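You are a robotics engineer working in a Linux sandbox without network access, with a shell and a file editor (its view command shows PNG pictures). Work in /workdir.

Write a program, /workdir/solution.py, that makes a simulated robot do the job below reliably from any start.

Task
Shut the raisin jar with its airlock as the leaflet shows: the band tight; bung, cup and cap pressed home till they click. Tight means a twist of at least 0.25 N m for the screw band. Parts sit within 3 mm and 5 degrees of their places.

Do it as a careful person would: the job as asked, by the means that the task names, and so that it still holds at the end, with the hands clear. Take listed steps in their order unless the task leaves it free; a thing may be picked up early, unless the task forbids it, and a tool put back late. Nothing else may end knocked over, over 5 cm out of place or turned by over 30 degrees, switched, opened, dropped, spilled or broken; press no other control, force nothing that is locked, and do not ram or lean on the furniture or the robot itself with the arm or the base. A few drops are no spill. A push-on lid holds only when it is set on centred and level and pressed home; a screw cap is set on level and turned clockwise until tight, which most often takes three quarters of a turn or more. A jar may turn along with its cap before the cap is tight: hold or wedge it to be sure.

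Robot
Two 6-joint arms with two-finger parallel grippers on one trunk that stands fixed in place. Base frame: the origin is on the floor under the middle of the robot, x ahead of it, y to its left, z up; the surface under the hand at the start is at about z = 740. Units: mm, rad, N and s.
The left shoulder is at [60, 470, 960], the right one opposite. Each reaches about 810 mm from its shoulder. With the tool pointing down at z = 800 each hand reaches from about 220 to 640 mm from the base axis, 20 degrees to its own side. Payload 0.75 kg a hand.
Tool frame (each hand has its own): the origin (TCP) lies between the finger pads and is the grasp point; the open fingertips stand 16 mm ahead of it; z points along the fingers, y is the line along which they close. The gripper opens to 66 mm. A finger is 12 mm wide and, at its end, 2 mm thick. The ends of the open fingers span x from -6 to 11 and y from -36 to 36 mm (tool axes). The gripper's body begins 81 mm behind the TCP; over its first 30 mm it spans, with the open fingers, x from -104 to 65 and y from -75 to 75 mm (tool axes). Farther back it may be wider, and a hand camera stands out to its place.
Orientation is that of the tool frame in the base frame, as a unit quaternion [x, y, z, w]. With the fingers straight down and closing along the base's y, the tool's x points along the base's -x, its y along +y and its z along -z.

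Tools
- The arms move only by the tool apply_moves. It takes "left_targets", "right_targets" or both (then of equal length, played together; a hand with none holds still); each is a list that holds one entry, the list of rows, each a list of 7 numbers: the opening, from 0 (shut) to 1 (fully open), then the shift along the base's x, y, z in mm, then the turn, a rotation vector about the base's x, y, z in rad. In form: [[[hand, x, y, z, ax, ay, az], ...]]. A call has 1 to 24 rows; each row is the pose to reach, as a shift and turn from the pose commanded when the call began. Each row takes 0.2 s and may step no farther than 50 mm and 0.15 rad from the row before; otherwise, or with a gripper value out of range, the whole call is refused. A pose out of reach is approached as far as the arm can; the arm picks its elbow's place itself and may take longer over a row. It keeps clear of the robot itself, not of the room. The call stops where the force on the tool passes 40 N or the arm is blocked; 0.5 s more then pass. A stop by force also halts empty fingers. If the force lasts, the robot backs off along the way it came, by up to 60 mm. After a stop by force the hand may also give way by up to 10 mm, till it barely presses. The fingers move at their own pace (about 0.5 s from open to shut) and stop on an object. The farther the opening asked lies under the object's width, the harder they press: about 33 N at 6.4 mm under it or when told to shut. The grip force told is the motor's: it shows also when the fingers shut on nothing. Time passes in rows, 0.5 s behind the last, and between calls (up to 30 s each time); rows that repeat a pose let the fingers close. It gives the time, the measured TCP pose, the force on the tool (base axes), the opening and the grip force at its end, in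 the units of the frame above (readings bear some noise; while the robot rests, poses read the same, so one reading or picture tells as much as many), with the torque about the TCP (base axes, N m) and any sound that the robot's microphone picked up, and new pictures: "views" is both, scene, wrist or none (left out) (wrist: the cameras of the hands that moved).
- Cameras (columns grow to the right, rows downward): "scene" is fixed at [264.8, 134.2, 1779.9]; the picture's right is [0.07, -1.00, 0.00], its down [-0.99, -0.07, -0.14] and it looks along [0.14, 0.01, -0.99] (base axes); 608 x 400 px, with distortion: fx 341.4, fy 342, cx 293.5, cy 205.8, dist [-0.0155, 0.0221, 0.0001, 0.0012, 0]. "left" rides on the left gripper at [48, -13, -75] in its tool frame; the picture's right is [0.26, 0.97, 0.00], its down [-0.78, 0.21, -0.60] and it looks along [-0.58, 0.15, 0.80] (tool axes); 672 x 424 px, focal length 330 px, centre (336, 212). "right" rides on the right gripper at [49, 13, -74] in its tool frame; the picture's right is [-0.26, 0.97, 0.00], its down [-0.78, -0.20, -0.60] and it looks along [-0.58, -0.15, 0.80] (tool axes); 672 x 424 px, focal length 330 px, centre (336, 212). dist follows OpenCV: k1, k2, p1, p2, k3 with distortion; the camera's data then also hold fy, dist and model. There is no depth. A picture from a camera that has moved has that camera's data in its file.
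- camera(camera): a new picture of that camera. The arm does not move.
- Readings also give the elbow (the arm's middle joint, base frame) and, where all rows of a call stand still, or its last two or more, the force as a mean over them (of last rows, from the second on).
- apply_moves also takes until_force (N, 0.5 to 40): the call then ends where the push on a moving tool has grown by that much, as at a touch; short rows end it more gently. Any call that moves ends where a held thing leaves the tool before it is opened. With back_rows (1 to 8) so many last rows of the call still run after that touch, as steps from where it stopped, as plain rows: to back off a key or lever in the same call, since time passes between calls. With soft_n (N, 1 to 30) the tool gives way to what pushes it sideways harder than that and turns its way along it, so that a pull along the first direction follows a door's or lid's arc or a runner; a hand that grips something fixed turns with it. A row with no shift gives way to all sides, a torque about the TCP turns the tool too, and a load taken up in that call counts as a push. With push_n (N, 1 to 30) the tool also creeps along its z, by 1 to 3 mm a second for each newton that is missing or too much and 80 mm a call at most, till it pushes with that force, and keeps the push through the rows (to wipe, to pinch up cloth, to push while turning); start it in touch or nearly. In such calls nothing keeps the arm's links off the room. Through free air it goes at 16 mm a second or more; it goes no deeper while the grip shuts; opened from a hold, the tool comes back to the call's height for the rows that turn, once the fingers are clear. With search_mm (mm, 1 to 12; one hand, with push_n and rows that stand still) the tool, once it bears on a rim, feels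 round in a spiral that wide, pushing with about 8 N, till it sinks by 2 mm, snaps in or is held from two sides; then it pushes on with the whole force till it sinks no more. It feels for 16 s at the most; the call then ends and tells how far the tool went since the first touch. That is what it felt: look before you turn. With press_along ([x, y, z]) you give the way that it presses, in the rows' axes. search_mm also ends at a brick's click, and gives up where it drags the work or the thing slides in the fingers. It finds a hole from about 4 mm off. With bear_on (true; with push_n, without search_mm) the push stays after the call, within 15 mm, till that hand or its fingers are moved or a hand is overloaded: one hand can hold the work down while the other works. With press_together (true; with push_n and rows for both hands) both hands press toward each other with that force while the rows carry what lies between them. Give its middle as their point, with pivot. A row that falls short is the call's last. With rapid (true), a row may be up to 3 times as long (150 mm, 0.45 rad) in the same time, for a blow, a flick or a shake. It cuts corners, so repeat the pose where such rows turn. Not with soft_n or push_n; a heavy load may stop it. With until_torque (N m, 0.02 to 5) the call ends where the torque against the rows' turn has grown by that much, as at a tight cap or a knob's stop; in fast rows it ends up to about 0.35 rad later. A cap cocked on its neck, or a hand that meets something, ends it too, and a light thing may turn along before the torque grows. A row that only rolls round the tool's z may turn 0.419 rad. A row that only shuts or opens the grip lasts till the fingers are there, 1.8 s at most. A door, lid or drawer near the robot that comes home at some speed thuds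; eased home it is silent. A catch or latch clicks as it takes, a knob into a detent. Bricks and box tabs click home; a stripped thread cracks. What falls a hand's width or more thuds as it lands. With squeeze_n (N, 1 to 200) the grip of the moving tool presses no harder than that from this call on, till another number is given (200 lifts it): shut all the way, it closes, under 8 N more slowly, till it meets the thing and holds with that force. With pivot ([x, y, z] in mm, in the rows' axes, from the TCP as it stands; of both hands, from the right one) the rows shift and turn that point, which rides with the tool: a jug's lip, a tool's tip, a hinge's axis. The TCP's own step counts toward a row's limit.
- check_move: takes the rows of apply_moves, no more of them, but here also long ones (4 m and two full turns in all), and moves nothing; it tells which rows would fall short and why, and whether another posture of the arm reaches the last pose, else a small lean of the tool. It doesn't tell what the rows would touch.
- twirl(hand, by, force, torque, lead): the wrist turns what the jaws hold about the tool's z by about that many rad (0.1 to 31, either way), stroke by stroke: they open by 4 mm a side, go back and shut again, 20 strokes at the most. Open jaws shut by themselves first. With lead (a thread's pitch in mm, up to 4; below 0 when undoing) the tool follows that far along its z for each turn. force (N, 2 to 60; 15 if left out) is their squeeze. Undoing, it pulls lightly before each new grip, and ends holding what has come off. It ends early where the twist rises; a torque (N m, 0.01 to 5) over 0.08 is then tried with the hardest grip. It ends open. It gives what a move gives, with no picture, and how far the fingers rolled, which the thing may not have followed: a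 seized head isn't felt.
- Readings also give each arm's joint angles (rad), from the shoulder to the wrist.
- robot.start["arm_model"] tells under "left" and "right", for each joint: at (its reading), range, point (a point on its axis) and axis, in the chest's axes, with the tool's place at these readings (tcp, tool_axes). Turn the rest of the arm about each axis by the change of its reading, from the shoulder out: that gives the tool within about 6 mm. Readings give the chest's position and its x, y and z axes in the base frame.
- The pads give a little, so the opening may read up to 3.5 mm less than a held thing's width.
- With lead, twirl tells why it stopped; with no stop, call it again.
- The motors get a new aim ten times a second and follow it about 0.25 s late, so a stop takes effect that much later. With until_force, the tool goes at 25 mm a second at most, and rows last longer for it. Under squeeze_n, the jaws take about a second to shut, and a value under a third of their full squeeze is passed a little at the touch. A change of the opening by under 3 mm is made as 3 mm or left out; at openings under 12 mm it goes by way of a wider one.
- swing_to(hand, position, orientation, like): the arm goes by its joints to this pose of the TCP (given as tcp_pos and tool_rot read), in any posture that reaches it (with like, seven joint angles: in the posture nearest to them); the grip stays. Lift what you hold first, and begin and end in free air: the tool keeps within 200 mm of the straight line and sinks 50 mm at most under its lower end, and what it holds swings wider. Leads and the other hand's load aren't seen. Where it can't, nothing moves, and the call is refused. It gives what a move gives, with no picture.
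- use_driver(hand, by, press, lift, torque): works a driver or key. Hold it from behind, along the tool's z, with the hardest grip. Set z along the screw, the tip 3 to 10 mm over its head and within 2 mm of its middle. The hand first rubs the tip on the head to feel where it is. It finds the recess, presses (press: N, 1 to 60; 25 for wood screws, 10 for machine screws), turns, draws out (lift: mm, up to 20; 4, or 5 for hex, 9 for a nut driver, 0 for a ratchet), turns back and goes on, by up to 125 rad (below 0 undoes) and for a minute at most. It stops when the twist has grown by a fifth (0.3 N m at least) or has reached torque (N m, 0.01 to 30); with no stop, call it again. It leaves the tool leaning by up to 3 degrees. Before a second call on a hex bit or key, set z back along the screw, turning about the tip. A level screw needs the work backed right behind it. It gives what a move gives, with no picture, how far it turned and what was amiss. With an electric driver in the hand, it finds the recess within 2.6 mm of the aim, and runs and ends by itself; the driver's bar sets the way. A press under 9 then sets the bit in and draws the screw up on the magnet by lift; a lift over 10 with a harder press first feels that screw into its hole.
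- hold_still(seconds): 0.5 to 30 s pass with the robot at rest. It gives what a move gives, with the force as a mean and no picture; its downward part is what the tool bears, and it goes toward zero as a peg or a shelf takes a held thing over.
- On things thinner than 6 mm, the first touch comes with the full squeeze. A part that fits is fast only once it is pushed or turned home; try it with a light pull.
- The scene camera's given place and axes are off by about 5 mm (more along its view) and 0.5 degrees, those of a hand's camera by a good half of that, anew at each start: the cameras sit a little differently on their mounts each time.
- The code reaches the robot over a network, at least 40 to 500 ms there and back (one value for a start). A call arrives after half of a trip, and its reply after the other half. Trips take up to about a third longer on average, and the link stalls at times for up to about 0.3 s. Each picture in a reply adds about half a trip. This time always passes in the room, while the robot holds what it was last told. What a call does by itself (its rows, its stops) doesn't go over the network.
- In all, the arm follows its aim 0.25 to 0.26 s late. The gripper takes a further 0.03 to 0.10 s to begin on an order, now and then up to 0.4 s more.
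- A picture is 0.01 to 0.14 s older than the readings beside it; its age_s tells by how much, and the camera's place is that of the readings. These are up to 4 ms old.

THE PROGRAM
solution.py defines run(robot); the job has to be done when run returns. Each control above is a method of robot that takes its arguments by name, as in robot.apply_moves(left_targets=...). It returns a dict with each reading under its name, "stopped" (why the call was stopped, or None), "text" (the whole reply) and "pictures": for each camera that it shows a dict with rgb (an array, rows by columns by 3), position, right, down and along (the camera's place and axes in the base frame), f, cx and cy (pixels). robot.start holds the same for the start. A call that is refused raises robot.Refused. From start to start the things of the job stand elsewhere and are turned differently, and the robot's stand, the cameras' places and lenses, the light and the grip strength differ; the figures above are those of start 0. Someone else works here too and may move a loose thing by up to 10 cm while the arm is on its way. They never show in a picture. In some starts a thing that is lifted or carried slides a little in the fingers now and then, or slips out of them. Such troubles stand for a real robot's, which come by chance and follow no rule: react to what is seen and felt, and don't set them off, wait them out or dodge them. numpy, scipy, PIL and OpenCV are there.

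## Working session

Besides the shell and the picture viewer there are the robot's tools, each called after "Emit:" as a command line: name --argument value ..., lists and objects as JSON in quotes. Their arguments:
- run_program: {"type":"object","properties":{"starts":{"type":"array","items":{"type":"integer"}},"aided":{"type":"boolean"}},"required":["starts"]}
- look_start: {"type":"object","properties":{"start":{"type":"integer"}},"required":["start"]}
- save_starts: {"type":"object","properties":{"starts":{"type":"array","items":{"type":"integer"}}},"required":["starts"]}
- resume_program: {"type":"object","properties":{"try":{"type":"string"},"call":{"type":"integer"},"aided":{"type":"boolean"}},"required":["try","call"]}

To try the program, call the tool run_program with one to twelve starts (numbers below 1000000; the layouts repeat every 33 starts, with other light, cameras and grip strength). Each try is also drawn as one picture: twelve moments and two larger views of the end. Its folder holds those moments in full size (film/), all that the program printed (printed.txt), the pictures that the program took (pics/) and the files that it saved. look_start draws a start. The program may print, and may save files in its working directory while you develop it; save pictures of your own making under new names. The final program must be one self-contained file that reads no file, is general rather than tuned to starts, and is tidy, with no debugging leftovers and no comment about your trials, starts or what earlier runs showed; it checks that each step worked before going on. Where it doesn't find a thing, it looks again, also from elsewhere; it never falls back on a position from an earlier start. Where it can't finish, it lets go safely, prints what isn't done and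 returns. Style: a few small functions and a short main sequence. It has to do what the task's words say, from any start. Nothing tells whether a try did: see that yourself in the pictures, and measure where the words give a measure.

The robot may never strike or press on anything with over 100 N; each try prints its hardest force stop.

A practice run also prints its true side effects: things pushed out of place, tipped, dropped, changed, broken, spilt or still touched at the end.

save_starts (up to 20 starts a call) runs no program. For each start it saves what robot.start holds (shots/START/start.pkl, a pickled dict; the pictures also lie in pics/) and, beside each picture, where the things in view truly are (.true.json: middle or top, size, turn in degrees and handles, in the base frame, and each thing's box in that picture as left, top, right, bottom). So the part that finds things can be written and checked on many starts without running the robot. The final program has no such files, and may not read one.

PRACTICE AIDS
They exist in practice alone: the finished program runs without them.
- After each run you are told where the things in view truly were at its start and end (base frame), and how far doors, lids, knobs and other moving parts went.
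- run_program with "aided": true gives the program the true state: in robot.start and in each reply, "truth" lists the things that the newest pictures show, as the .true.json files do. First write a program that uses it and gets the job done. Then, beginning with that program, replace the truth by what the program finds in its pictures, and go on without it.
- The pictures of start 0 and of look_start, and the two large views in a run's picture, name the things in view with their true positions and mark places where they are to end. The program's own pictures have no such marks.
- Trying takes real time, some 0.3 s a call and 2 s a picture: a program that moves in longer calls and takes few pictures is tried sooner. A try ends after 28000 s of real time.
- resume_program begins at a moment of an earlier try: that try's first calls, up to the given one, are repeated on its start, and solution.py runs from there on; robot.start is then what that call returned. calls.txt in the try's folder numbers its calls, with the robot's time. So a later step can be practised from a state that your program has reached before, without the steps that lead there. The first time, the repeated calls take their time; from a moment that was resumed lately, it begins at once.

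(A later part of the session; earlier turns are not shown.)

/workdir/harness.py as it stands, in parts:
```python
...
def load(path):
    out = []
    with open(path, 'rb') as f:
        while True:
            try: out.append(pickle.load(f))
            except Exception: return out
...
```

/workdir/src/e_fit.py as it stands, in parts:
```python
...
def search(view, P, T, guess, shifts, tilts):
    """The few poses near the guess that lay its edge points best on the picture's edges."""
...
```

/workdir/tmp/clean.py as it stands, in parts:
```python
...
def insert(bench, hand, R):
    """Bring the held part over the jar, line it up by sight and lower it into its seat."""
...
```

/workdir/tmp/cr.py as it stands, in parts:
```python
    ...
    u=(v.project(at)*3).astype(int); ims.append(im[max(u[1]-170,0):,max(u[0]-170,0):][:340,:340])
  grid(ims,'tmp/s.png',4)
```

View /workdir/runs/043_start1007/film.png

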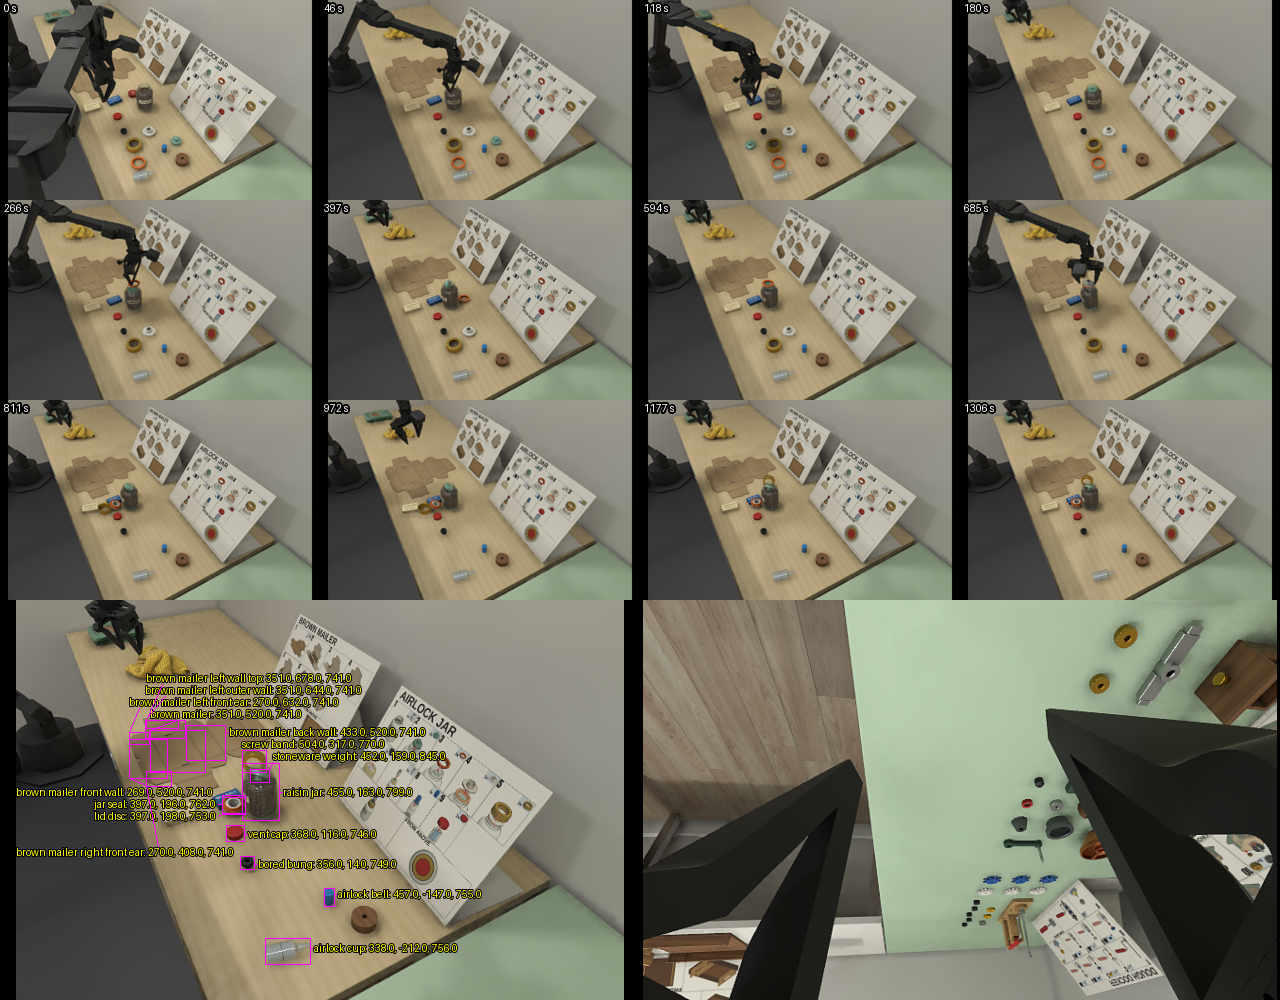

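```bash
cd /workdir; ls runs/043_start1007 runs/043_start1007/pics | head -40; ls runs/043_start1007/pics | wc -l; head -c 1500 runs/043_start1007/calls.txt; cat harness.py
```

```text
runs/043_start1007:
calls.txt
film
film.png
pics
printed.txt
solution.py

runs/043_start1007/pics:
000_left.json
000_left.png
000_right.json
000_right.png
000_scene.json
000_scene.png
002_left.json
002_left.png
004_right.json
004_right.png
008_scene.json
008_scene.png
009_scene.json
009_scene.png
015_left.json
015_left.png
019_left.json
019_left.png
021_left.json
021_left.png
025_left.json
025_left.png
041_scene.json
041_scene.png
042_scene.json
042_scene.png
048_right.json
048_right.png
051_right.json
051_right.png
055_right.json
272
1 2.2 s swing_to
2 2.3 s camera
3 4.9 s swing_to
4 5.0 s camera
5 9.1 s apply_moves
6 9.9 s swing_to
7 10.1 s camera
8 12.9 s camera
9 17.5 s apply_moves
10 22.9 s apply_moves
11 23.8 s apply_moves
12 25.6 s apply_moves
13 25.7 s camera
14 28.4 s apply_moves
15 30.3 s apply_moves
16 30.5 s camera
17 32.5 s apply_moves
18 32.7 s camera
19 34.1 s apply_moves
20 35.2 s apply_moves
21 35.3 s camera
22 37.0 s apply_moves
23 38.6 s apply_moves
24 40.7 s apply_moves
25 41.7 s apply_moves
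26 42.8 s apply_moves
27 43.6 s apply_moves
28 44.4 s apply_moves
29 45.2 s apply_moves
30 46.1 s apply_moves
31 47.9 s apply_moves
32 52.9 s apply_moves
33 53.8 s swing_to
34 54.0 s camera
35 58.2 s camera
36 62.2 s apply_moves
37 67.7 s apply_moves
38 70.0 s apply_moves
39 71.8 s apply_moves
40 71.9 s camera
41 74.5 s apply_moves
42 74.7 s camera
43 76.1 s apply_moves
44 77.2 s apply_moves
45 78.1 s apply_moves
46 78.2 s camera
47 80.2 s apply_moves
48 81.6 s apply_moves
49 84.5 s apply_moves
50 86.5 s apply_moves
51 87.5 s apply_moves
52 88.5 s apply_moves
53 89.6 s apply_moves
54 90.6 s apply_moves
55 91.7 s apply_moves
56 92.7 s apply_moves
57 93.5 s apply_moves
58 94.3 s apply_moves
59 96.2 s apply_moves
60 98.0 s apply_moves
61 103.5 s apply_moves
62 107.3 s apply_moves
63 108.2 s swing_to
64 108.3 s camera
65 112.1 s apply_moves
66 117.6 s apply_moves
67 119.2 s apply_moves
68 121.0 s apply_moves
69 121.2 s camera
70 123.8 s apply_moves
71 123.9 s camera
72 125.3 s apply_moves
73 126.3 s app"""dev only: records every call, replays a record, logs the solution's functions"""
import pickle, os, sys, time, traceback, numpy as np, cv2
from vis import NAME
np.set_printoptions(precision=1, suppress=True, linewidth=220)
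class Done(BaseException): pass
def pack(r):
    r = dict(r); r['pictures'] = {k: dict(p, rgb=cv2.imencode('.png', p['rgb'], [cv2.IMWRITE_PNG_COMPRESSION, 1])[1]) for k, p in (r.get('pictures') or {}).items()}; return r
def unpack(r):
    r = dict(r); r['pictures'] = {k: dict(p, rgb=cv2.imdecode(p['rgb'], 1)) for k, p in r['pictures'].items()}; return r
def load(path):
    out = []
    with open(path, 'rb') as f:
        while True:
            try: out.append(pickle.load(f))
            except Exception: return out
class Proxy:
    def __init__(s, robot, tape=None, upto=0, strict=True):
        s.robot, s.n, s.tape, s.upto, s.T, s.strict = robot, 0, tape, upto, {}, strict
        s.Refused = robot.Refused if robot else type('Refused', (Exception,), {})
        s.start = unpack(tape[0][2]) if tape else robot.start
        s.resumed = robot and not tape and 'left' not in (s.start.get('pictures') or {})
        if s.resumed:
            pics = {k: robot.camera(camera=k) for k in ('left', 'right', 'scene')}; s.start = robot.hold_still(seconds=.5)
            s.start['pictures'] = {k: r['pictures'][k] for k, r in pics.items()}; s.start['truth'] = [t for r in pics.values() for t in r.get('truth') or []]
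        s.fits = open('fits.pkl' if robot else '/workdir/tmp/fits.pkl', 'wb')
        s.rec = open('tape.pkl', 'wb') if robot else None; s.out = open('out.txt', 'w') if robot else open('/workdir/tmp/out.txt', 'w'); s.keep('start', {}, s.start)
    def keep(s, name, k, r):
        if s.rec: pickle.dump((name, k, pack(r)), s.rec); s.rec.flush()
        for t in r.get('truth') or []: s.T[t['name']] = t
    def say(s, *a): print(f'[{s.n}]', *a, file=s.out, flush=True)
    def tr(s, n):
        t = s.T.get(NAME[n]); return f"<{n} {t['centre'][0]:.0f},{t['centre'][1]:.0f} z{t['foot_top_z'][0]:.0f}-{t['foot_top_z'][1]:.0f} yaw{t['yaw']:.0f} tilt{t['tilt']}>" if t else ''
    def __getattr__(s, name):
        def call(**k):
            s.n += 1
            if s.tape and s.n <= s.upto:
                if s.n >= len(s.tape): raise Done
                n0, k0, r = s.tape[s.n]; r = unpack(r)
                if n0 != name or k0.keys() != k.keys(): s.say('DIVERGED', n0, name); raise Done
                for key in k:
                    if 'targets' in key and (np.shape(k0[key]) != np.shape(k[key]) or abs(np.array(k0[key]) - k[key]).max() > .3): s.say('differs')
            elif s.robot is None: raise Done
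            else: r = getattr(s.robot, name)(**k)
            s.keep(name, k, r); return r
        return call
def watch(G, P):
    say = P.say; G['VIEWS'] = []
    def wrap(owner, name, after=None, before=None):
        f = owner[name] if isinstance(owner, dict) else getattr(owner, name)
        def g(*a, **k):
            if before: before(*a, **k)
            r = f(*a, **k)
            if after: after(r, *a, **k)
            return r
        owner.__setitem__(name, g) if isinstance(owner, dict) else setattr(owner, name, g)
    def named(shape):
        for n, p in G['PARTS'].items():
            if p.tubes and list(shape.tubes) == list(p.tubes): return n
        return 'jar'
    def fitted(r, view, shape, guess, reach, *a, **k):
        n = named(shape); top = 118 * (n == 'jar'); at = lambda p: p.pos + top * p.axis
        say(f'  fit {n} r{np.max(reach)}', at(r), 'd', at(r) - at(guess), 'ax', np.degrees(r.axis[:2]) if r.axis[2] > .9 else r.axis.round(2).tolist(), f'q{r.quality:.2f}', P.tr(n))
        new = G.get('LAST') is not view; G['LAST'] = view; png = lambda im: cv2.imencode('.png', im, [cv2.IMWRITE_PNG_COMPRESSION, 1])[1]
        pickle.dump(dict(call=P.n, name=n, who=sys._getframe(2 + (sys._getframe(2).f_code.co_name == 'fit_wider')).f_code.co_name, first=sys._getframe(2).f_locals.get('first'), caller=sys._getframe(3).f_code.co_name, shape=tuple(shape), guess=tuple(guess), args=(reach, *a), pose=tuple(r), solids=[(t, tuple(p)) for t, p in view.solids], truth=P.T.get(NAME[n]),
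                         view=new and dict(rgb=png(view.rgb), open=png(view.open), eye=view.eye, axes=view.axes, f=view.f, mid=view.mid)), P.fits); P.fits.flush()
    def played(r, arm, poses, **how):
        extra = {k: v for k, v in r.items() if not k.startswith(('left', 'right', 'chest')) and k not in ('time_s', 'text', 'stopped', 'truth', 'pictures', 'stops so far')}
        who = sys._getframe(2).f_code.co_name; who2 = sys._getframe(3).f_code.co_name
        if how or r['stopped'] or extra or who2 in ('press', 'screw', 'stroke'):
            say(f"  {who}/{who2} t{r['time_s']}", arm.pos, 'aim', arm.aim[0], 'F', r[arm.side + '_force'], 'T', r[arm.side + '_torque'], f"w{arm.width} q5 {r[arm.side + '_joint angles'][-1]:.2f}", how or '', (r['stopped'] or '')[:90], extra or '')
    def settled(r, arm, p, R, *a, **k): say("  settle err", arm.pos - p, f"{np.degrees(np.linalg.norm(G['rotvec'](arm.rot @ R.T))):.1f}deg")
    def surveyed(r, b, *a):
        say('survey', ' '.join(f"{n}:{p.quality:.2f}" + (f"({np.linalg.norm(G['centre'](n, p)[:2] - P.T[NAME[n]]['centre'][:2]):.0f})" if NAME[n] in P.T else '') for n, p in b.things.items() if n not in b.mounted), *[P.tr(n) for n in ['jar'] + b.mounted[-2:]])
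    wrap(G, 'fit', fitted); wrap(G['Arm'], 'play', played); wrap(G['Arm'], 'settle', settled); wrap(G['Bench'], 'survey', surveyed)
    wrap(G['Hand'], 'calibrate', lambda r, h: say('calibrate', h.side, r, h.askew))
    wrap(G, 'pick', None, lambda b, n, g: say('PICK', n, g.grip.height, g.hand.side, 'q', np.round(G['ik'](g.hand.side, G['grip_at'](g.hand, g.grip, b.things[n], g.rot), g.rot), 2).tolist(), f'tilt {np.degrees(np.arccos(-g.rot[2, 2])):.0f} yz {np.degrees(g.rot[2, 1]):.0f} skew {np.degrees(g.rot[:, 1] @ b.things[n].axis):.0f}'))
    wrap(G, 'jar_site', lambda r, b: say('site', b.things['jar'].pos, '->', r[0], r[1] and r[1].hand.side, r[2]))
    def both(r, b, h, j, *a):
        if a: return
        pose, jar = r; n = h.held[0]; d = G['between'](jar.axis, G['UP']) @ (pose.pos + (G['PARTS'][n].tubes[-1][3] / 2) * pose.axis - jar.pos); t, tj = P.T.get(NAME[n]), P.T.get(NAME['jar'])
        e = np.array(t['centre']) - tj['centre'] + [0, 0, 59] if t and tj else d * np.nan
        say(f'  BOTH {n} rel', d, 'true', e, 'err', G['rz'](-G['bearing'](h.side, h.pos)) @ (d - e), f"tilt {np.degrees(np.linalg.norm(np.cross(pose.axis, jar.axis))):.1f}/{t and t['tilt']} q {pose.quality:.2f} {jar.quality:.2f} z {h.pos[2]:.1f}")
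    wrap(G, 'see_both', both)
    wrap(G['Arm'], 'advance', lambda r, h, by, *a: say(f'  ADV {sys._getframe(2).f_code.co_name} by', by, f'left {r:.1f}', 'at', h.pos))
    wrap(G, 'pick', lambda r, b, n, g: say('  held', g.hand.held[1].pos, np.degrees(g.hand.held[1].axis), g.hand.width))
    for f in ('insert', 'beside', 'screw', 'set_aside', 'press', 'let_go', 'stroke', 'true_up', 'press_home', 'see_seated', 'look_around', 'reseat'):
        if f in G: wrap(G, f, lambda r, *a, f=f, **k: f in ('press', 'screw', 'stroke') and say(f, '->', a[0].clicked if f == 'press' else r), lambda *a, f=f, **k: say(f.upper(), *[x for x in a if isinstance(x, str)]))
    def preload(r, b, robot):
        jar = np.array(P.T[NAME['jar']]['centre']); on = [n for n in ('weight', 'seal', 'disc', 'band', 'bung', 'cup', 'bell', 'cap') if NAME[n] not in P.T or P.T[NAME[n]]['centre'][2] > 825]
        b.mounted = on; b.things['jar'] = G['Pose'](np.r_[jar[:2], 740])
        for n in on[:len(on) - int(os.path.exists('/workdir/tmp/back') and open('/workdir/tmp/back').read())]: del G['FINISH'][n]
        say('PRELOAD', on)
    if P.resumed or 'left_joint angles' in P.start and P.start['time_s'] > 20: wrap(G['Bench'], '__init__', preload)
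    wrap(G['Hand'], 'learn', lambda r, h, seen, known, along, *a: say(f'  LEARN {sys._getframe(2).f_code.co_name} post', (lambda e: np.r_[seen.pos + along * seen.axis - e.pos - along * e.axis, np.degrees(seen.axis - e.axis)[:2]])(h.expect(known)), 'bias', np.degrees(h.bias[:6]), h.bias[6:]))
    def shown(r, v, n, pose):
        ri, ro, _, top = G['PARTS'][n].tubes[-1]; px = v.project(pose.pos + G['circle']((ri + ro) / 2, top) @ G['between'](G['UP'], pose.axis).T); o = v.at(v.open, px) > 0
        say(f'  shows {n} {r}', np.median(v.at(v.tints, px)[o], 0).round(2).tolist(), f"like{G['likeness'](v.at(v.tints, px), G['PARTS'][n].colour, .6, 1.7)[o].mean():.2f}")
    wrap(G, 'shows', shown)
    def looked(r, b, n, *a): say(f'  DOWN {n} tilt {np.degrees(np.linalg.norm(np.cross(r[0].axis, b.screwer.up))):.1f} q{r[0].quality:.2f} z{r[0].pos[2] - b.screwer.expect(b.things["jar"]).pos[2]:.1f}', P.tr(n), P.tr('jar'))
    if 'look_down' in G: wrap(G, 'look_down', looked)
    wrap(G['Hand'], 'look', lambda r, h, *a, **k: sys._getframe(2).f_code.co_name == 'true_up' and say('  SHUT', P.tr(sys._getframe(2).f_locals['name']), P.tr('jar')))
    G['FINISH'].update({n: G[f.__name__] for n, f in G['FINISH'].items()})
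    init = G['Setback'].__init__
    G['Setback'].__init__ = lambda s, why: (say('SETBACK', why), Exception.__init__(s, why))[1]
def drive(G, main, robot, resume=None):
    P = Proxy(robot, load(f'/workdir/runs/{resume[0]}/tape.pkl'), resume[1]) if resume else Proxy(robot)
    watch(G, P)
    try: main(P)
    except Done: pass
    except Exception: P.say(traceback.format_exc()); print(traceback.format_exc()[-600:])
    P.say('END', *[P.tr(n) for n in NAME]); return P
```

```bash
cd /workdir; cat > raw.py <<'E'
"""raw.py RUN from to [cols scale]: contact sheet of a run's own pictures (file numbers)"""
import sys, glob, cv2, numpy as np, os
run=sys.argv[1]; fs=sorted(glob.glob(f'runs/{run}/pics/*.png'))
if ',' in sys.argv[2]:
    want=[int(x) for x in sys.argv[2].split(',') if x]; fs=[f for f in fs if int(os.path.basename(f)[:3]) in want]; rest=sys.argv[3:]
else:
    a,b=int(sys.argv[2]),int(sys.argv[3]); fs=[f for f in fs if a<=int(os.path.basename(f)[:3])<=b]; rest=sys.argv[4:]
cols=int(rest[0]) if rest else 4; sc=float(rest[1]) if len(rest)>1 else .55
ims=[]
for f in fs:
    im=cv2.resize(cv2.imread(f),(int(672*sc),int(424*sc)),interpolation=cv2.INTER_AREA); cv2.putText(im,os.path.basename(f)[:-4],(3,14),0,.5,(0,255,255),1); ims.append(im)
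while len(ims)%cols: ims.append(ims[0]*0)
cv2.imwrite('tmp/s.png',np.vstack([np.hstack(ims[i:i+cols]) for i in range(0,len(ims),cols)])); print(len(fs))
E
ls runs/043_start1007/pics/*.png | xargs -n1 basename | sed 's/.png//' | tr '\n' ' '; python3 raw.py 043_start1007 85 225 5 .48
```

```text
000_left 000_right 000_scene 002_left 004_right 008_scene 009_scene 015_left 019_left 021_left 025_left 041_scene 042_scene 048_right 051_right 055_right 078_scene 084_left 087_left 090_left 096_left 098_left 102_left 111_left 117_scene 123_left 127_scene 133_left 135_left 137_left 141_left 146_left 151_left 153_left 158_left 162_left 165_left 171_scene 176_left 180_left 186_left 198_left 202_scene 207_left 211_scene 216_left 220_left 223_left 226_left 236_scene 241_left 244_left 247_left 257_scene 262_left 265_left 269_left 272_left 277_left 279_left 283_left 288_left 293_left 297_left 301_left 306_left 311_left 316_scene 321_left 324_left 326_left 331_left 342_left 346_scene 351_left 354_left 357_left 362_left 365_left 367_left 371_left 376_left 381_scene 386_left 388_left 390_left 395_left 407_left 410_scene 415_left 418_left 422_left 427_left 431_left 435_left 446_left 453_scene 458_left 460_left 466_left 471_scene 476_left 479_scene 484_left 487_scene 490_left 492_left 495_left 497_left 503_right 505_right 508_right 510_right 519_left 524_scene 529_left 531_left 533_left 539_left 555_scene 559_left 562_scene 567_left 570_left 573_left 576_left 585_scene 590_left 593_left 596_left 599_left 608_scene 612_left 615_left 617_left 621_left 30
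```

View /workdir/tmp/s.png

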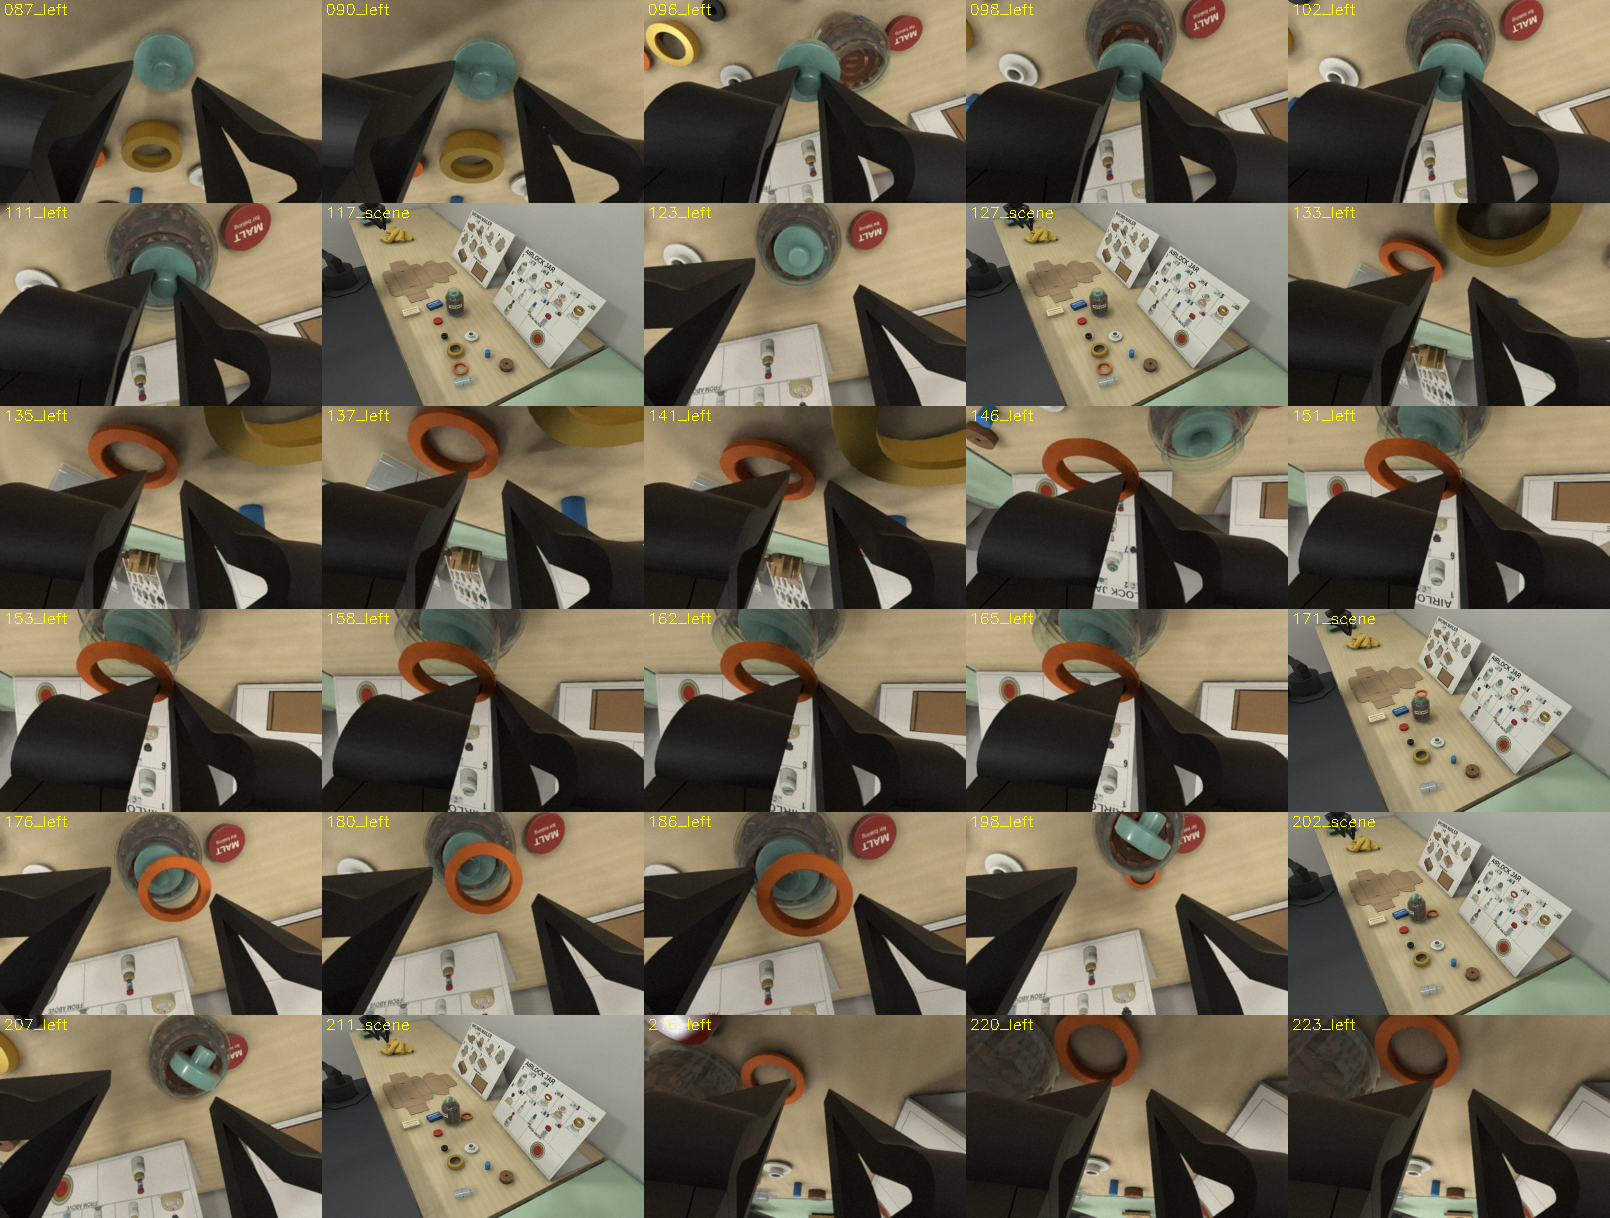

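```bash
cd /workdir; cat src/e_fit.py; cat > tmp/lean.py <<'E'
import glob,re,collections,numpy as np
rows=[]
for f in sorted(glob.glob('runs/0[2-4]*/out.txt')):
    if f[5:8]<'025': continue
    tilt=None; last=None
    for l in open(f):
        m=re.search(r'PICK (\w+) \S+ (\w+) .*tilt (\d+)',l)
        if m: name,tilt=m.group(1),int(m.group(3)); errs=[]
        m=re.search(r'BOTH (\w+) rel.*err \[(.*?)\].*q (\S+) (\S+)',l)
        if m:
            e=np.array([float(x) for x in m.group(2).split()]); errs.append((e,float(m.group(4))))
        if 'LET_GO' in l and tilt is not None and errs:
            k=errs[-2] if len(errs)>1 else errs[-1]
            rows.append((name,tilt,np.hypot(*k[0][:2]),k[0][2],k[1],f[5:-8],l.split()[0])); errs=[]
d=collections.defaultdict(list)
for r in rows:
    if r[2]==r[2]: d[r[0],min(r[1]//8*8,40)].append(r)
for k in sorted(d):
    e=np.array([r[2] for r in d[k]]); print(k,len(e),f'med {np.median(e):.1f} max {e.max():.1f} q {np.median([r[4] for r in d[k]]):.2f} min {min(r[4] for r in d[k]):.2f}',[r[5]+r[6] for r in d[k] if r[2]>3.5])
E
python3 tmp/lean.py
```

```text
def hidden(P, eye, tubes, pose, grow=-.15):
    """Which points the tubes hide from the eye."""
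    z0, dz = (eye - pose.pos) @ pose.axis, (P - eye) @ pose.axis + 1e-9
    a, d = eye - pose.pos - z0 * pose.axis, P - eye - dz[:, None] * pose.axis
    nearest, out = -(d @ a) / ((d * d).sum(1) + 1e-9), np.zeros(len(P), bool)
    radius = lambda t: np.linalg.norm(a + d * t[:, None], axis=1)
    for inner, outer, low, high in tubes:
        t0, t1 = np.sort([(low - grow - z0) / dz, (high + grow - z0) / dz], 0)
        t0, t1 = np.maximum(t0, 0), np.minimum(t1, 1)
        out |= (t0 < t1) & (radius(np.clip(nearest, t0, t1)) < outer + grow) & (np.maximum(radius(t0), radius(t1)) > inner - grow)
    return out


def outline(view, shape, pose, gap=1.6):
    """The points of a round thing's edges that the camera sees, and the edges' directions there."""
    height = (view.eye - pose.pos) @ pose.axis
    near = view.eye - pose.pos - height * pose.axis
    distance, near = np.linalg.norm(near), unit(near)
    across, P, T = np.cross(pose.axis, near), [], []

    def add(r, z, a, upright=False):
        r, z, a = (v[:, None] for v in np.broadcast_arrays(r, z, a))
        P.append(pose.pos + z * pose.axis + r * (np.cos(a) * near + np.sin(a) * across))
        T.append(pose.axis + 0 * a if upright else np.cos(a) * across - np.sin(a) * near)

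    for r, z, span in shape.rings + [(r, z, np.pi) for ri, ro, lo, hi in shape.tubes for r, z in ((ro, hi), (ro, lo), (ri, hi if height > lo else lo))]:
        add(r, z, np.linspace(-span, span, int(2 * span * r / gap), endpoint=False))
    for r, lo, hi in [tube[1:] for tube in shape.tubes] + [(*dome[0], dome[1][1]) for dome in shape.domes]:
        for side in (1, -1) if distance > 1.2 * r else ():
            add(r, np.arange(lo + gap, hi - gap / 2, 1.5 * gap), side * np.arccos(r / distance), True)
    for dome in map(np.array, shape.domes):
        a = np.linspace(-np.pi, np.pi, int(240 / gap))
        i = ((dome[:, :1] - distance * np.cos(a)) / (height - dome[:, 1:])).argmax(0)
        add(*dome[i[i > 0]].T, a[i > 0])
    P, T = np.vstack(P), np.vstack(T)
    keep = ~hidden(P, view.eye, shape.tubes, pose) & (view.at(view.open, view.project(P)) > 0)
    for tubes, other in view.solids:
        keep &= ~hidden(P, view.eye, tubes, other, 1.)
    return P[keep], T[keep]


def normals(view, P, T):
    u = view.project(P)
    return u, unit(view.project(P + .05 * T) - u) @ [[0, 1], [-1, 0]]


def lattice(steps, spread):
    """The points of a lattice with these steps (rows) that lie within twice the spread (rows), and how far out each lies."""
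    n = (2 * np.linalg.norm(spread @ np.linalg.inv(steps), axis=0)).astype(int)
    points = np.stack(np.meshgrid(*(np.arange(-k, k + 1) for k in n)), -1).reshape(-1, 3) @ steps
    out = ((points @ np.linalg.inv(spread)) ** 2).sum(1) / 4
    return points[out <= 1], out[out <= 1]


def search(view, P, T, guess, shifts, tilts):
    """The few poses near the guess that lay its edge points best on the picture's edges."""
    n, middle = normals(view, P, T)[1], P.mean(0)
    maps, (rows, columns) = view.edge_maps.ravel(), view.open.shape
    way = np.rint(np.arctan2(n[:, 1], n[:, 0]) * 12 / np.pi).astype(np.int32) % 12
    step = 2 * np.linalg.norm(middle - view.eye) / view.f
    shifts, far = lattice(np.diag([step, step, 4 * step]) @ between(UP, unit(view.eye - middle)).T, shifts)
    tilts, steep = lattice(np.diag([.035, .035, 9]) @ between(UP, guess.axis).T, tilts)
    moved, scores = np.float32(shifts @ view.axes.T).T[..., None], []
    for tilt, cost in zip(tilts, steep):
        x, y, z = np.float32((middle + (P - middle) @ turn(tilt).T - view.eye) @ view.axes.T).T[:, None] + moved
        u, v = (np.clip(w * view.f / z + float(mid + .5), 0, size - 1).astype(np.int32) for w, mid, size in zip((x, y), view.mid, (columns, rows)))
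        scores.append(maps[(way * rows + v) * columns + u].mean(1) - .015 * (far + cost))
    scores, poses = np.array(scores), []
    while len(poses) < 6 and scores.max() > 0:
        i, j = np.unravel_index(scores.argmax(), scores.shape)
        poses.append(Pose(middle + shifts[j] + turn(tilts[i]) @ (guess.pos - middle), turn(tilts[i]) @ guess.axis))
        scores[np.ix_(np.linalg.norm(tilts - tilts[i], axis=1) < .055, np.linalg.norm(shifts - shifts[j], axis=1) < 3.5)] = 0
    return poses


def nearest_edge(view, u, n, reach):
    """How far along each normal the nearest clear edge lies, and how clear it is."""
    along = np.arange(-2 * reach - 1, 2 * reach + 1.1, .5)
    at = np.float32(u[:, None] + n[:, None] * along[:, None])
    colours = cv2.remap(view.log, at[..., 0], at[..., 1], cv2.INTER_LINEAR, borderMode=cv2.BORDER_REPLICATE)
    e, along = np.linalg.norm(colours[:, 2:] - colours[:, :-2], axis=2), along[2:-2]
    a, b, c = e[:, :-2], e[:, 1:-1], e[:, 2:]
    i = (((b >= a) & (b >= c)) * b / (b + .05) * np.exp(-.5 * (along / reach) ** 2)).argmax(1)
    a, b, c = (v[np.arange(len(u)), i] for v in (a, b, c))
    return along[i] + .25 * np.clip((a - c) / (a - 2 * b + c - 1e-9), -1, 1), b * b / (b * b + .03 ** 2)


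def refine(view, edges, pose, guess, lever, prior):
    """Draw the edges onto the picture's. The pose's quality is the share that fits, less what it strays from the guess."""
    for window in (3, 2.5, 2, 2, 1.5, 1.5, 1.2, 1.2):
        P, T = edges(pose)
        if len(P) < 15:
            return guess._replace(quality=0.)
        (u, n), middle = normals(view, P, T), pose.pos + lever * pose.axis
        d, clear = nearest_edge(view, u, n, window)
        moves = [*np.eye(3), *(np.cross(e, P - middle) for e in np.eye(3))]
        J = np.array([((view.project(P + 1e-3 * m) - u) * n).sum(1) * 1e3 for m in moves]).T
        back, x = np.r_[guess.pos + lever * guess.axis - middle, np.cross(pose.axis, guess.axis)], np.zeros(6)
        for _ in range(4):
            w = clear * view.at(view.open, u) / (1 + ((d - J @ x) * 2.5 / window) ** 2) ** 2
            x = np.linalg.solve(J.T @ (J * w[:, None]) + prior, J.T @ (w * d) + prior @ back)
        axis = turn(x[3:]) @ pose.axis
        pose = Pose(middle + x[:3] - lever * axis, axis, (w.sum() - .15 * back @ prior @ back) / max(len(P), 55))
    return pose


def align(view, edges, guess, off, lean, frame=np.eye(3)):
    """Fit a thing's edges(pose) to the picture. The guess is good to `off` mm along and `lean` rad about the frame's axes."""
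    P, T = edges(guess)
    if len(P) < 15:
        return guess._replace(quality=0.)
    shifts, tilts = (frame * off).T, (frame * lean).T
    prior = 7 * np.linalg.inv(block_diag(shifts.T @ shifts, tilts.T @ tilts))
    starts = search(view, P[::len(P) // 130 + 1], T[::len(P) // 130 + 1], guess, shifts, tilts)
    lever = (P.mean(0) - guess.pos) @ guess.axis
    return max((refine(view, edges, pose, guess, lever, prior) for pose in starts + [guess]), key=lambda pose: pose.quality)


def fit(view, shape, guess, off, lean, frame=np.eye(3)):
    return align(view, lambda pose: outline(view, shape, pose), guess, off, lean, frame)


def fit_wider(view, shape, guess, bounds, enough, frame=np.eye(3)):
    """Fit within ever wider bounds (off, lean) till the fit is good enough."""
    best = fit(view, shape, guess, *bounds[0], frame)
    for off, lean in bounds[1:]:
        if best.quality < enough and (pose := fit(view, shape, guess, off, lean, frame)).quality > best.quality + .03:
            best = pose
    return best
('band', 0) 23 med 1.3 max 2.2 q 0.38 min 0.30 []
('band', 8) 6 med 1.3 max 1.8 q 0.42 min 0.33 []
('band', 16) 16 med 1.6 max 2.8 q 0.43 min 0.28 []
('band', 24) 6 med 0.9 max 1.4 q 0.41 min 0.34 []
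('band', 32) 11 med 1.1 max 1.9 q 0.50 min 0.30 []
('bell', 0) 24 med 1.1 max 2.7 q 0.36 min 0.32 []
('bell', 8) 3 med 1.6 max 2.0 q 0.39 min 0.35 []
('bell', 16) 5 med 0.8 max 1.5 q 0.40 min 0.34 []
('bell', 24) 6 med 2.3 max 3.2 q 0.41 min 0.25 []
('bell', 32) 2 med 0.6 max 0.7 q 0.36 min 0.32 []
('bung', 0) 29 med 0.9 max 2.3 q 0.33 min 0.24 []
('bung', 8) 12 med 0.8 max 1.5 q 0.31 min 0.25 []
('bung', 16) 10 med 0.9 max 1.3 q 0.34 min 0.27 []
('bung', 24) 4 med 0.6 max 1.6 q 0.29 min 0.27 []
('bung', 32) 3 med 1.2 max 1.6 q 0.31 min 0.29 []
('cap', 0) 14 med 1.1 max 1.7 q 0.38 min 0.32 []
('cap', 8) 8 med 0.9 max 1.5 q 0.39 min 0.34 []
('cap', 16) 4 med 1.1 max 1.6 q 0.44 min 0.44 []
('cap', 24) 7 med 1.1 max 1.6 q 0.43 min 0.32 []
('cap', 32) 5 med 0.8 max 2.3 q 0.44 min 0.32 []
('cup', 0) 23 med 1.2 max 2.8 q 0.37 min 0.31 []
('cup', 8) 4 med 1.7 max 2.0 q 0.38 min 0.35 []
('cup', 16) 9 med 1.2 max 2.2 q 0.40 min 0.35 []
('cup', 24) 2 med 0.8 max 0.8 q 0.39 min 0.38 []
('cup', 32) 1 med 0.7 max 0.7 q 0.33 min 0.33 []
('cup', 40) 4 med 1.1 max 2.5 q 0.42 min 0.34 []
('disc', 0) 24 med 0.9 max 2.3 q 0.41 min 0.31 []
('disc', 8) 15 med 0.5 max 1.9 q 0.40 min 0.31 []
('disc', 16) 7 med 0.5 max 10.5 q 0.38 min 0.13 ['025_start37[153]']
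('disc', 24) 11 med 0.5 max 1.1 q 0.45 min 0.31 []
('disc', 32) 5 med 0.7 max 1.4 q 0.47 min 0.39 []
('seal', 0) 36 med 1.2 max 4.0 q 0.40 min 0.28 ['025_start48[284]', '035_start67[136]', '035_start84[108]']
('seal', 8) 3 med 3.4 max 4.8 q 0.41 min 0.41 ['030_start63[109]']
('seal', 16) 13 med 0.9 max 6.4 q 0.42 min 0.22 ['025_start37[95]', '026_start52[81]', '032_start43[89]']
('seal', 24) 4 med 2.4 max 6.3 q 0.39 min 0.31 ['041_start221[108]']
('seal', 32) 11 med 0.8 max 5.6 q 0.40 min 0.25 ['026_start64[146]', '041_start31[201]']
('weight', 0) 20 med 0.9 max 3.9 q 0.40 min 0.29 ['026_start52[40]']
('weight', 8) 11 med 0.9 max 1.4 q 0.38 min 0.31 []
('weight', 16) 20 med 0.8 max 3.5 q 0.40 min 0.23 []
('weight', 24) 9 med 0.8 max 1.6 q 0.40 min 0.36 []
('weight', 32) 3 med 0.4 max 0.5 q 0.31 min 0.30 []
```

```bash
cd /workdir; ls runs/043_start1006/pics/*.png | xargs -n1 basename | sed 's/.png//' | tail -62 | tr '\n' ' '; python3 raw.py 043_start1006 700 790 5 .48
```

```text
553_left 555_left 560_left 567_left 570_left 572_left 578_left 585_scene 591_right 594_right 596_right 608_scene 612_right 615_right 618_right 621_right 626_right 628_right 630_right 635_right 642_scene 648_right 652_scene 657_left 660_left 663_left 666_left 675_scene 680_left 683_left 686_left 689_left 698_scene 703_left 706_left 709_left 712_left 722_scene 727_left 730_left 733_left 736_left 746_scene 751_left 754_left 757_left 760_left 770_scene 775_left 778_left 781_left 784_left 794_scene 799_left 802_left 805_left 808_left 817_scene 822_left 825_left 828_left 831_left 19
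```

View /workdir/tmp/s.png

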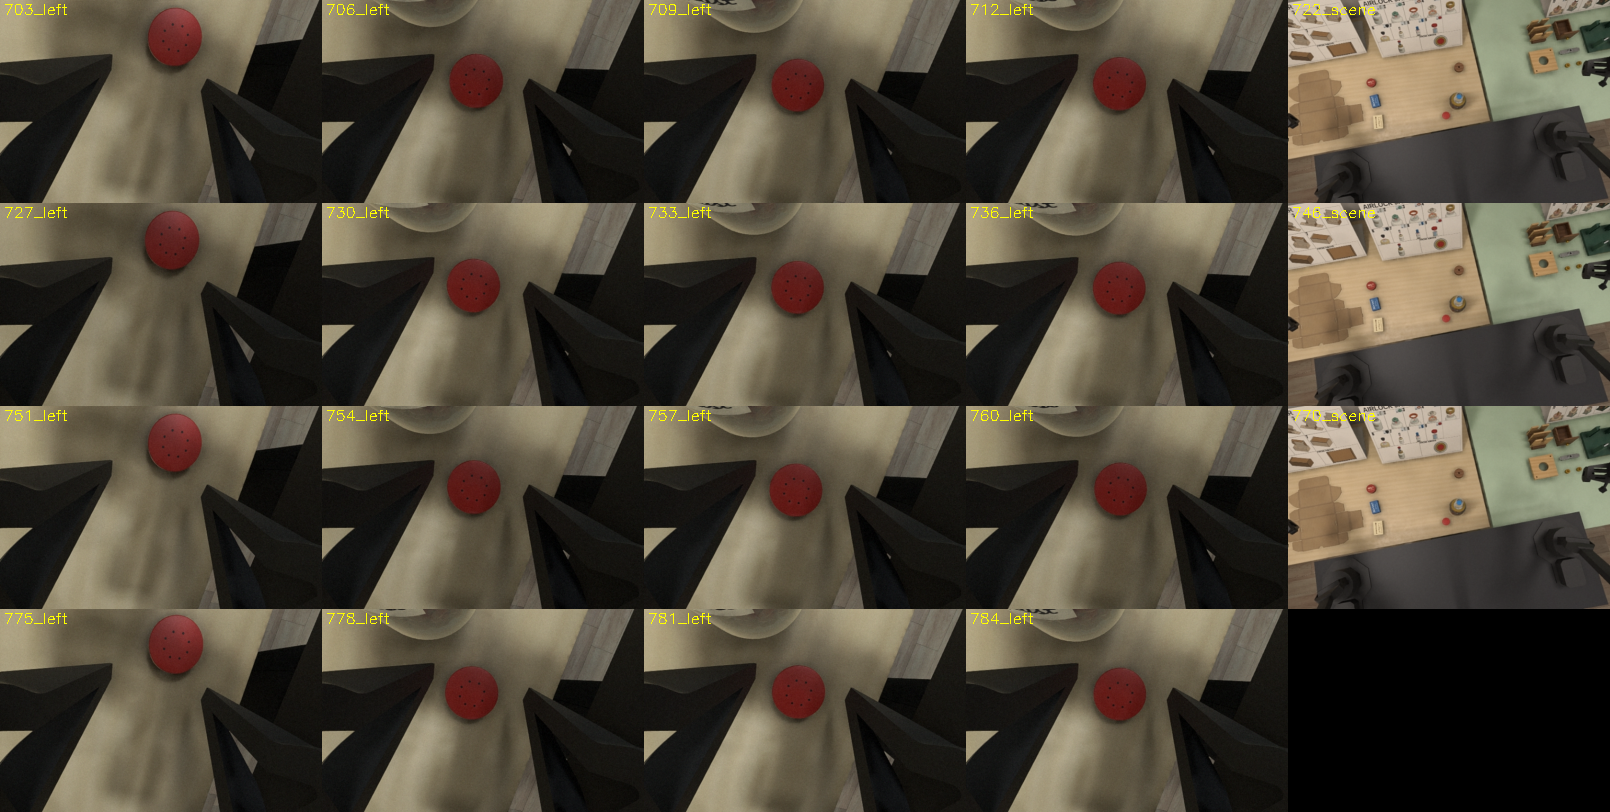

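```bash
cd /workdir; cat lib.py | head -40; cat runs/043_start1006/pics/706_left.json; cat > tmp/rawlib.py <<'E'
import json, cv2, numpy as np, sys
sys.path.insert(0,'/workdir/tmp')
from clean import *
np.set_printoptions(precision=1, suppress=True, linewidth=200)
def pic(run,name):
    j=json.load(open(f'/workdir/runs/{run}/pics/{name}.json')); j['rgb']=cv2.imread(f'/workdir/runs/{run}/pics/{name}.png')[...,::-1].copy(); return j
E
```

```text
import pickle,os,harness,numpy as np,cv2
from vis import grid
exec(open('/workdir/tmp/clean.py').read())
np.set_printoptions(precision=1,suppress=True,linewidth=200)
class F:
    """one recorded fit"""
    def __init__(s,d,raw,run):
        s.__dict__.update(d); s.raw=raw; s.run=run; s.pose=Pose(*s.pose); s.guess=Pose(*s.guess); s.shape=Shape(*s.shape)
    def v(s):
        v=View.__new__(View); v.__dict__.update(s.raw); v.rgb=cv2.imdecode(v.rgb,1); v.open=cv2.imdecode(v.open,0)
        v.log=cv2.GaussianBlur(np.log(v.rgb.astype(np.float32)+20),(0,0),.8); v.solids=[(t,Pose(*p)) for t,p in s.solids]; return v
def fits(run):
    out=[]; path=f'runs/{run}/fits.pkl'
    for d in harness.load(path if os.path.exists(path) else f'tmp/{run}.fits'):
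        if d['view']: raw=d['view']
        out.append(F(d,raw,run))
    return out
def draw(v,Ps,sc=2):
    im=cv2.resize(v.rgb,None,fx=sc,fy=sc,interpolation=cv2.INTER_CUBIC)
    for k,Pt in enumerate(Ps):
        for q in (v.project(Pt)+.5)*sc-.5: cv2.circle(im,tuple(np.int32(q*16)),18,[(255,0,255),(0,255,255),(0,255,0)][k%3],-1,cv2.LINE_AA,4)
    return im
def crop(v,Ps,size=110,sc=3,label='',aspect=.7):
    im=draw(v,Ps,sc); c=np.clip(v.project(np.vstack(Ps)).mean(0),0,[671,423])*sc; c=c.astype(int); s=int(size*sc); w=int(s*aspect)
    im=cv2.copyMakeBorder(im,s,s,s,s,0)[c[1]:c[1]+2*s,c[0]+s-w:c[0]+s+w][::-1,::-1].copy(); cv2.putText(im,label,(3,14),0,.5,(255,255,0)); return im
{"position": [253.4, -23.5, 866.2], "right": [-0.9713, -0.2345, 0.0398], "down": [-0.2213, 0.9524, 0.2094], "along": [-0.087, 0.1947, -0.977], "f": 329.6, "cx": 336.0, "cy": 212.0, "age_s": 0.045}
```

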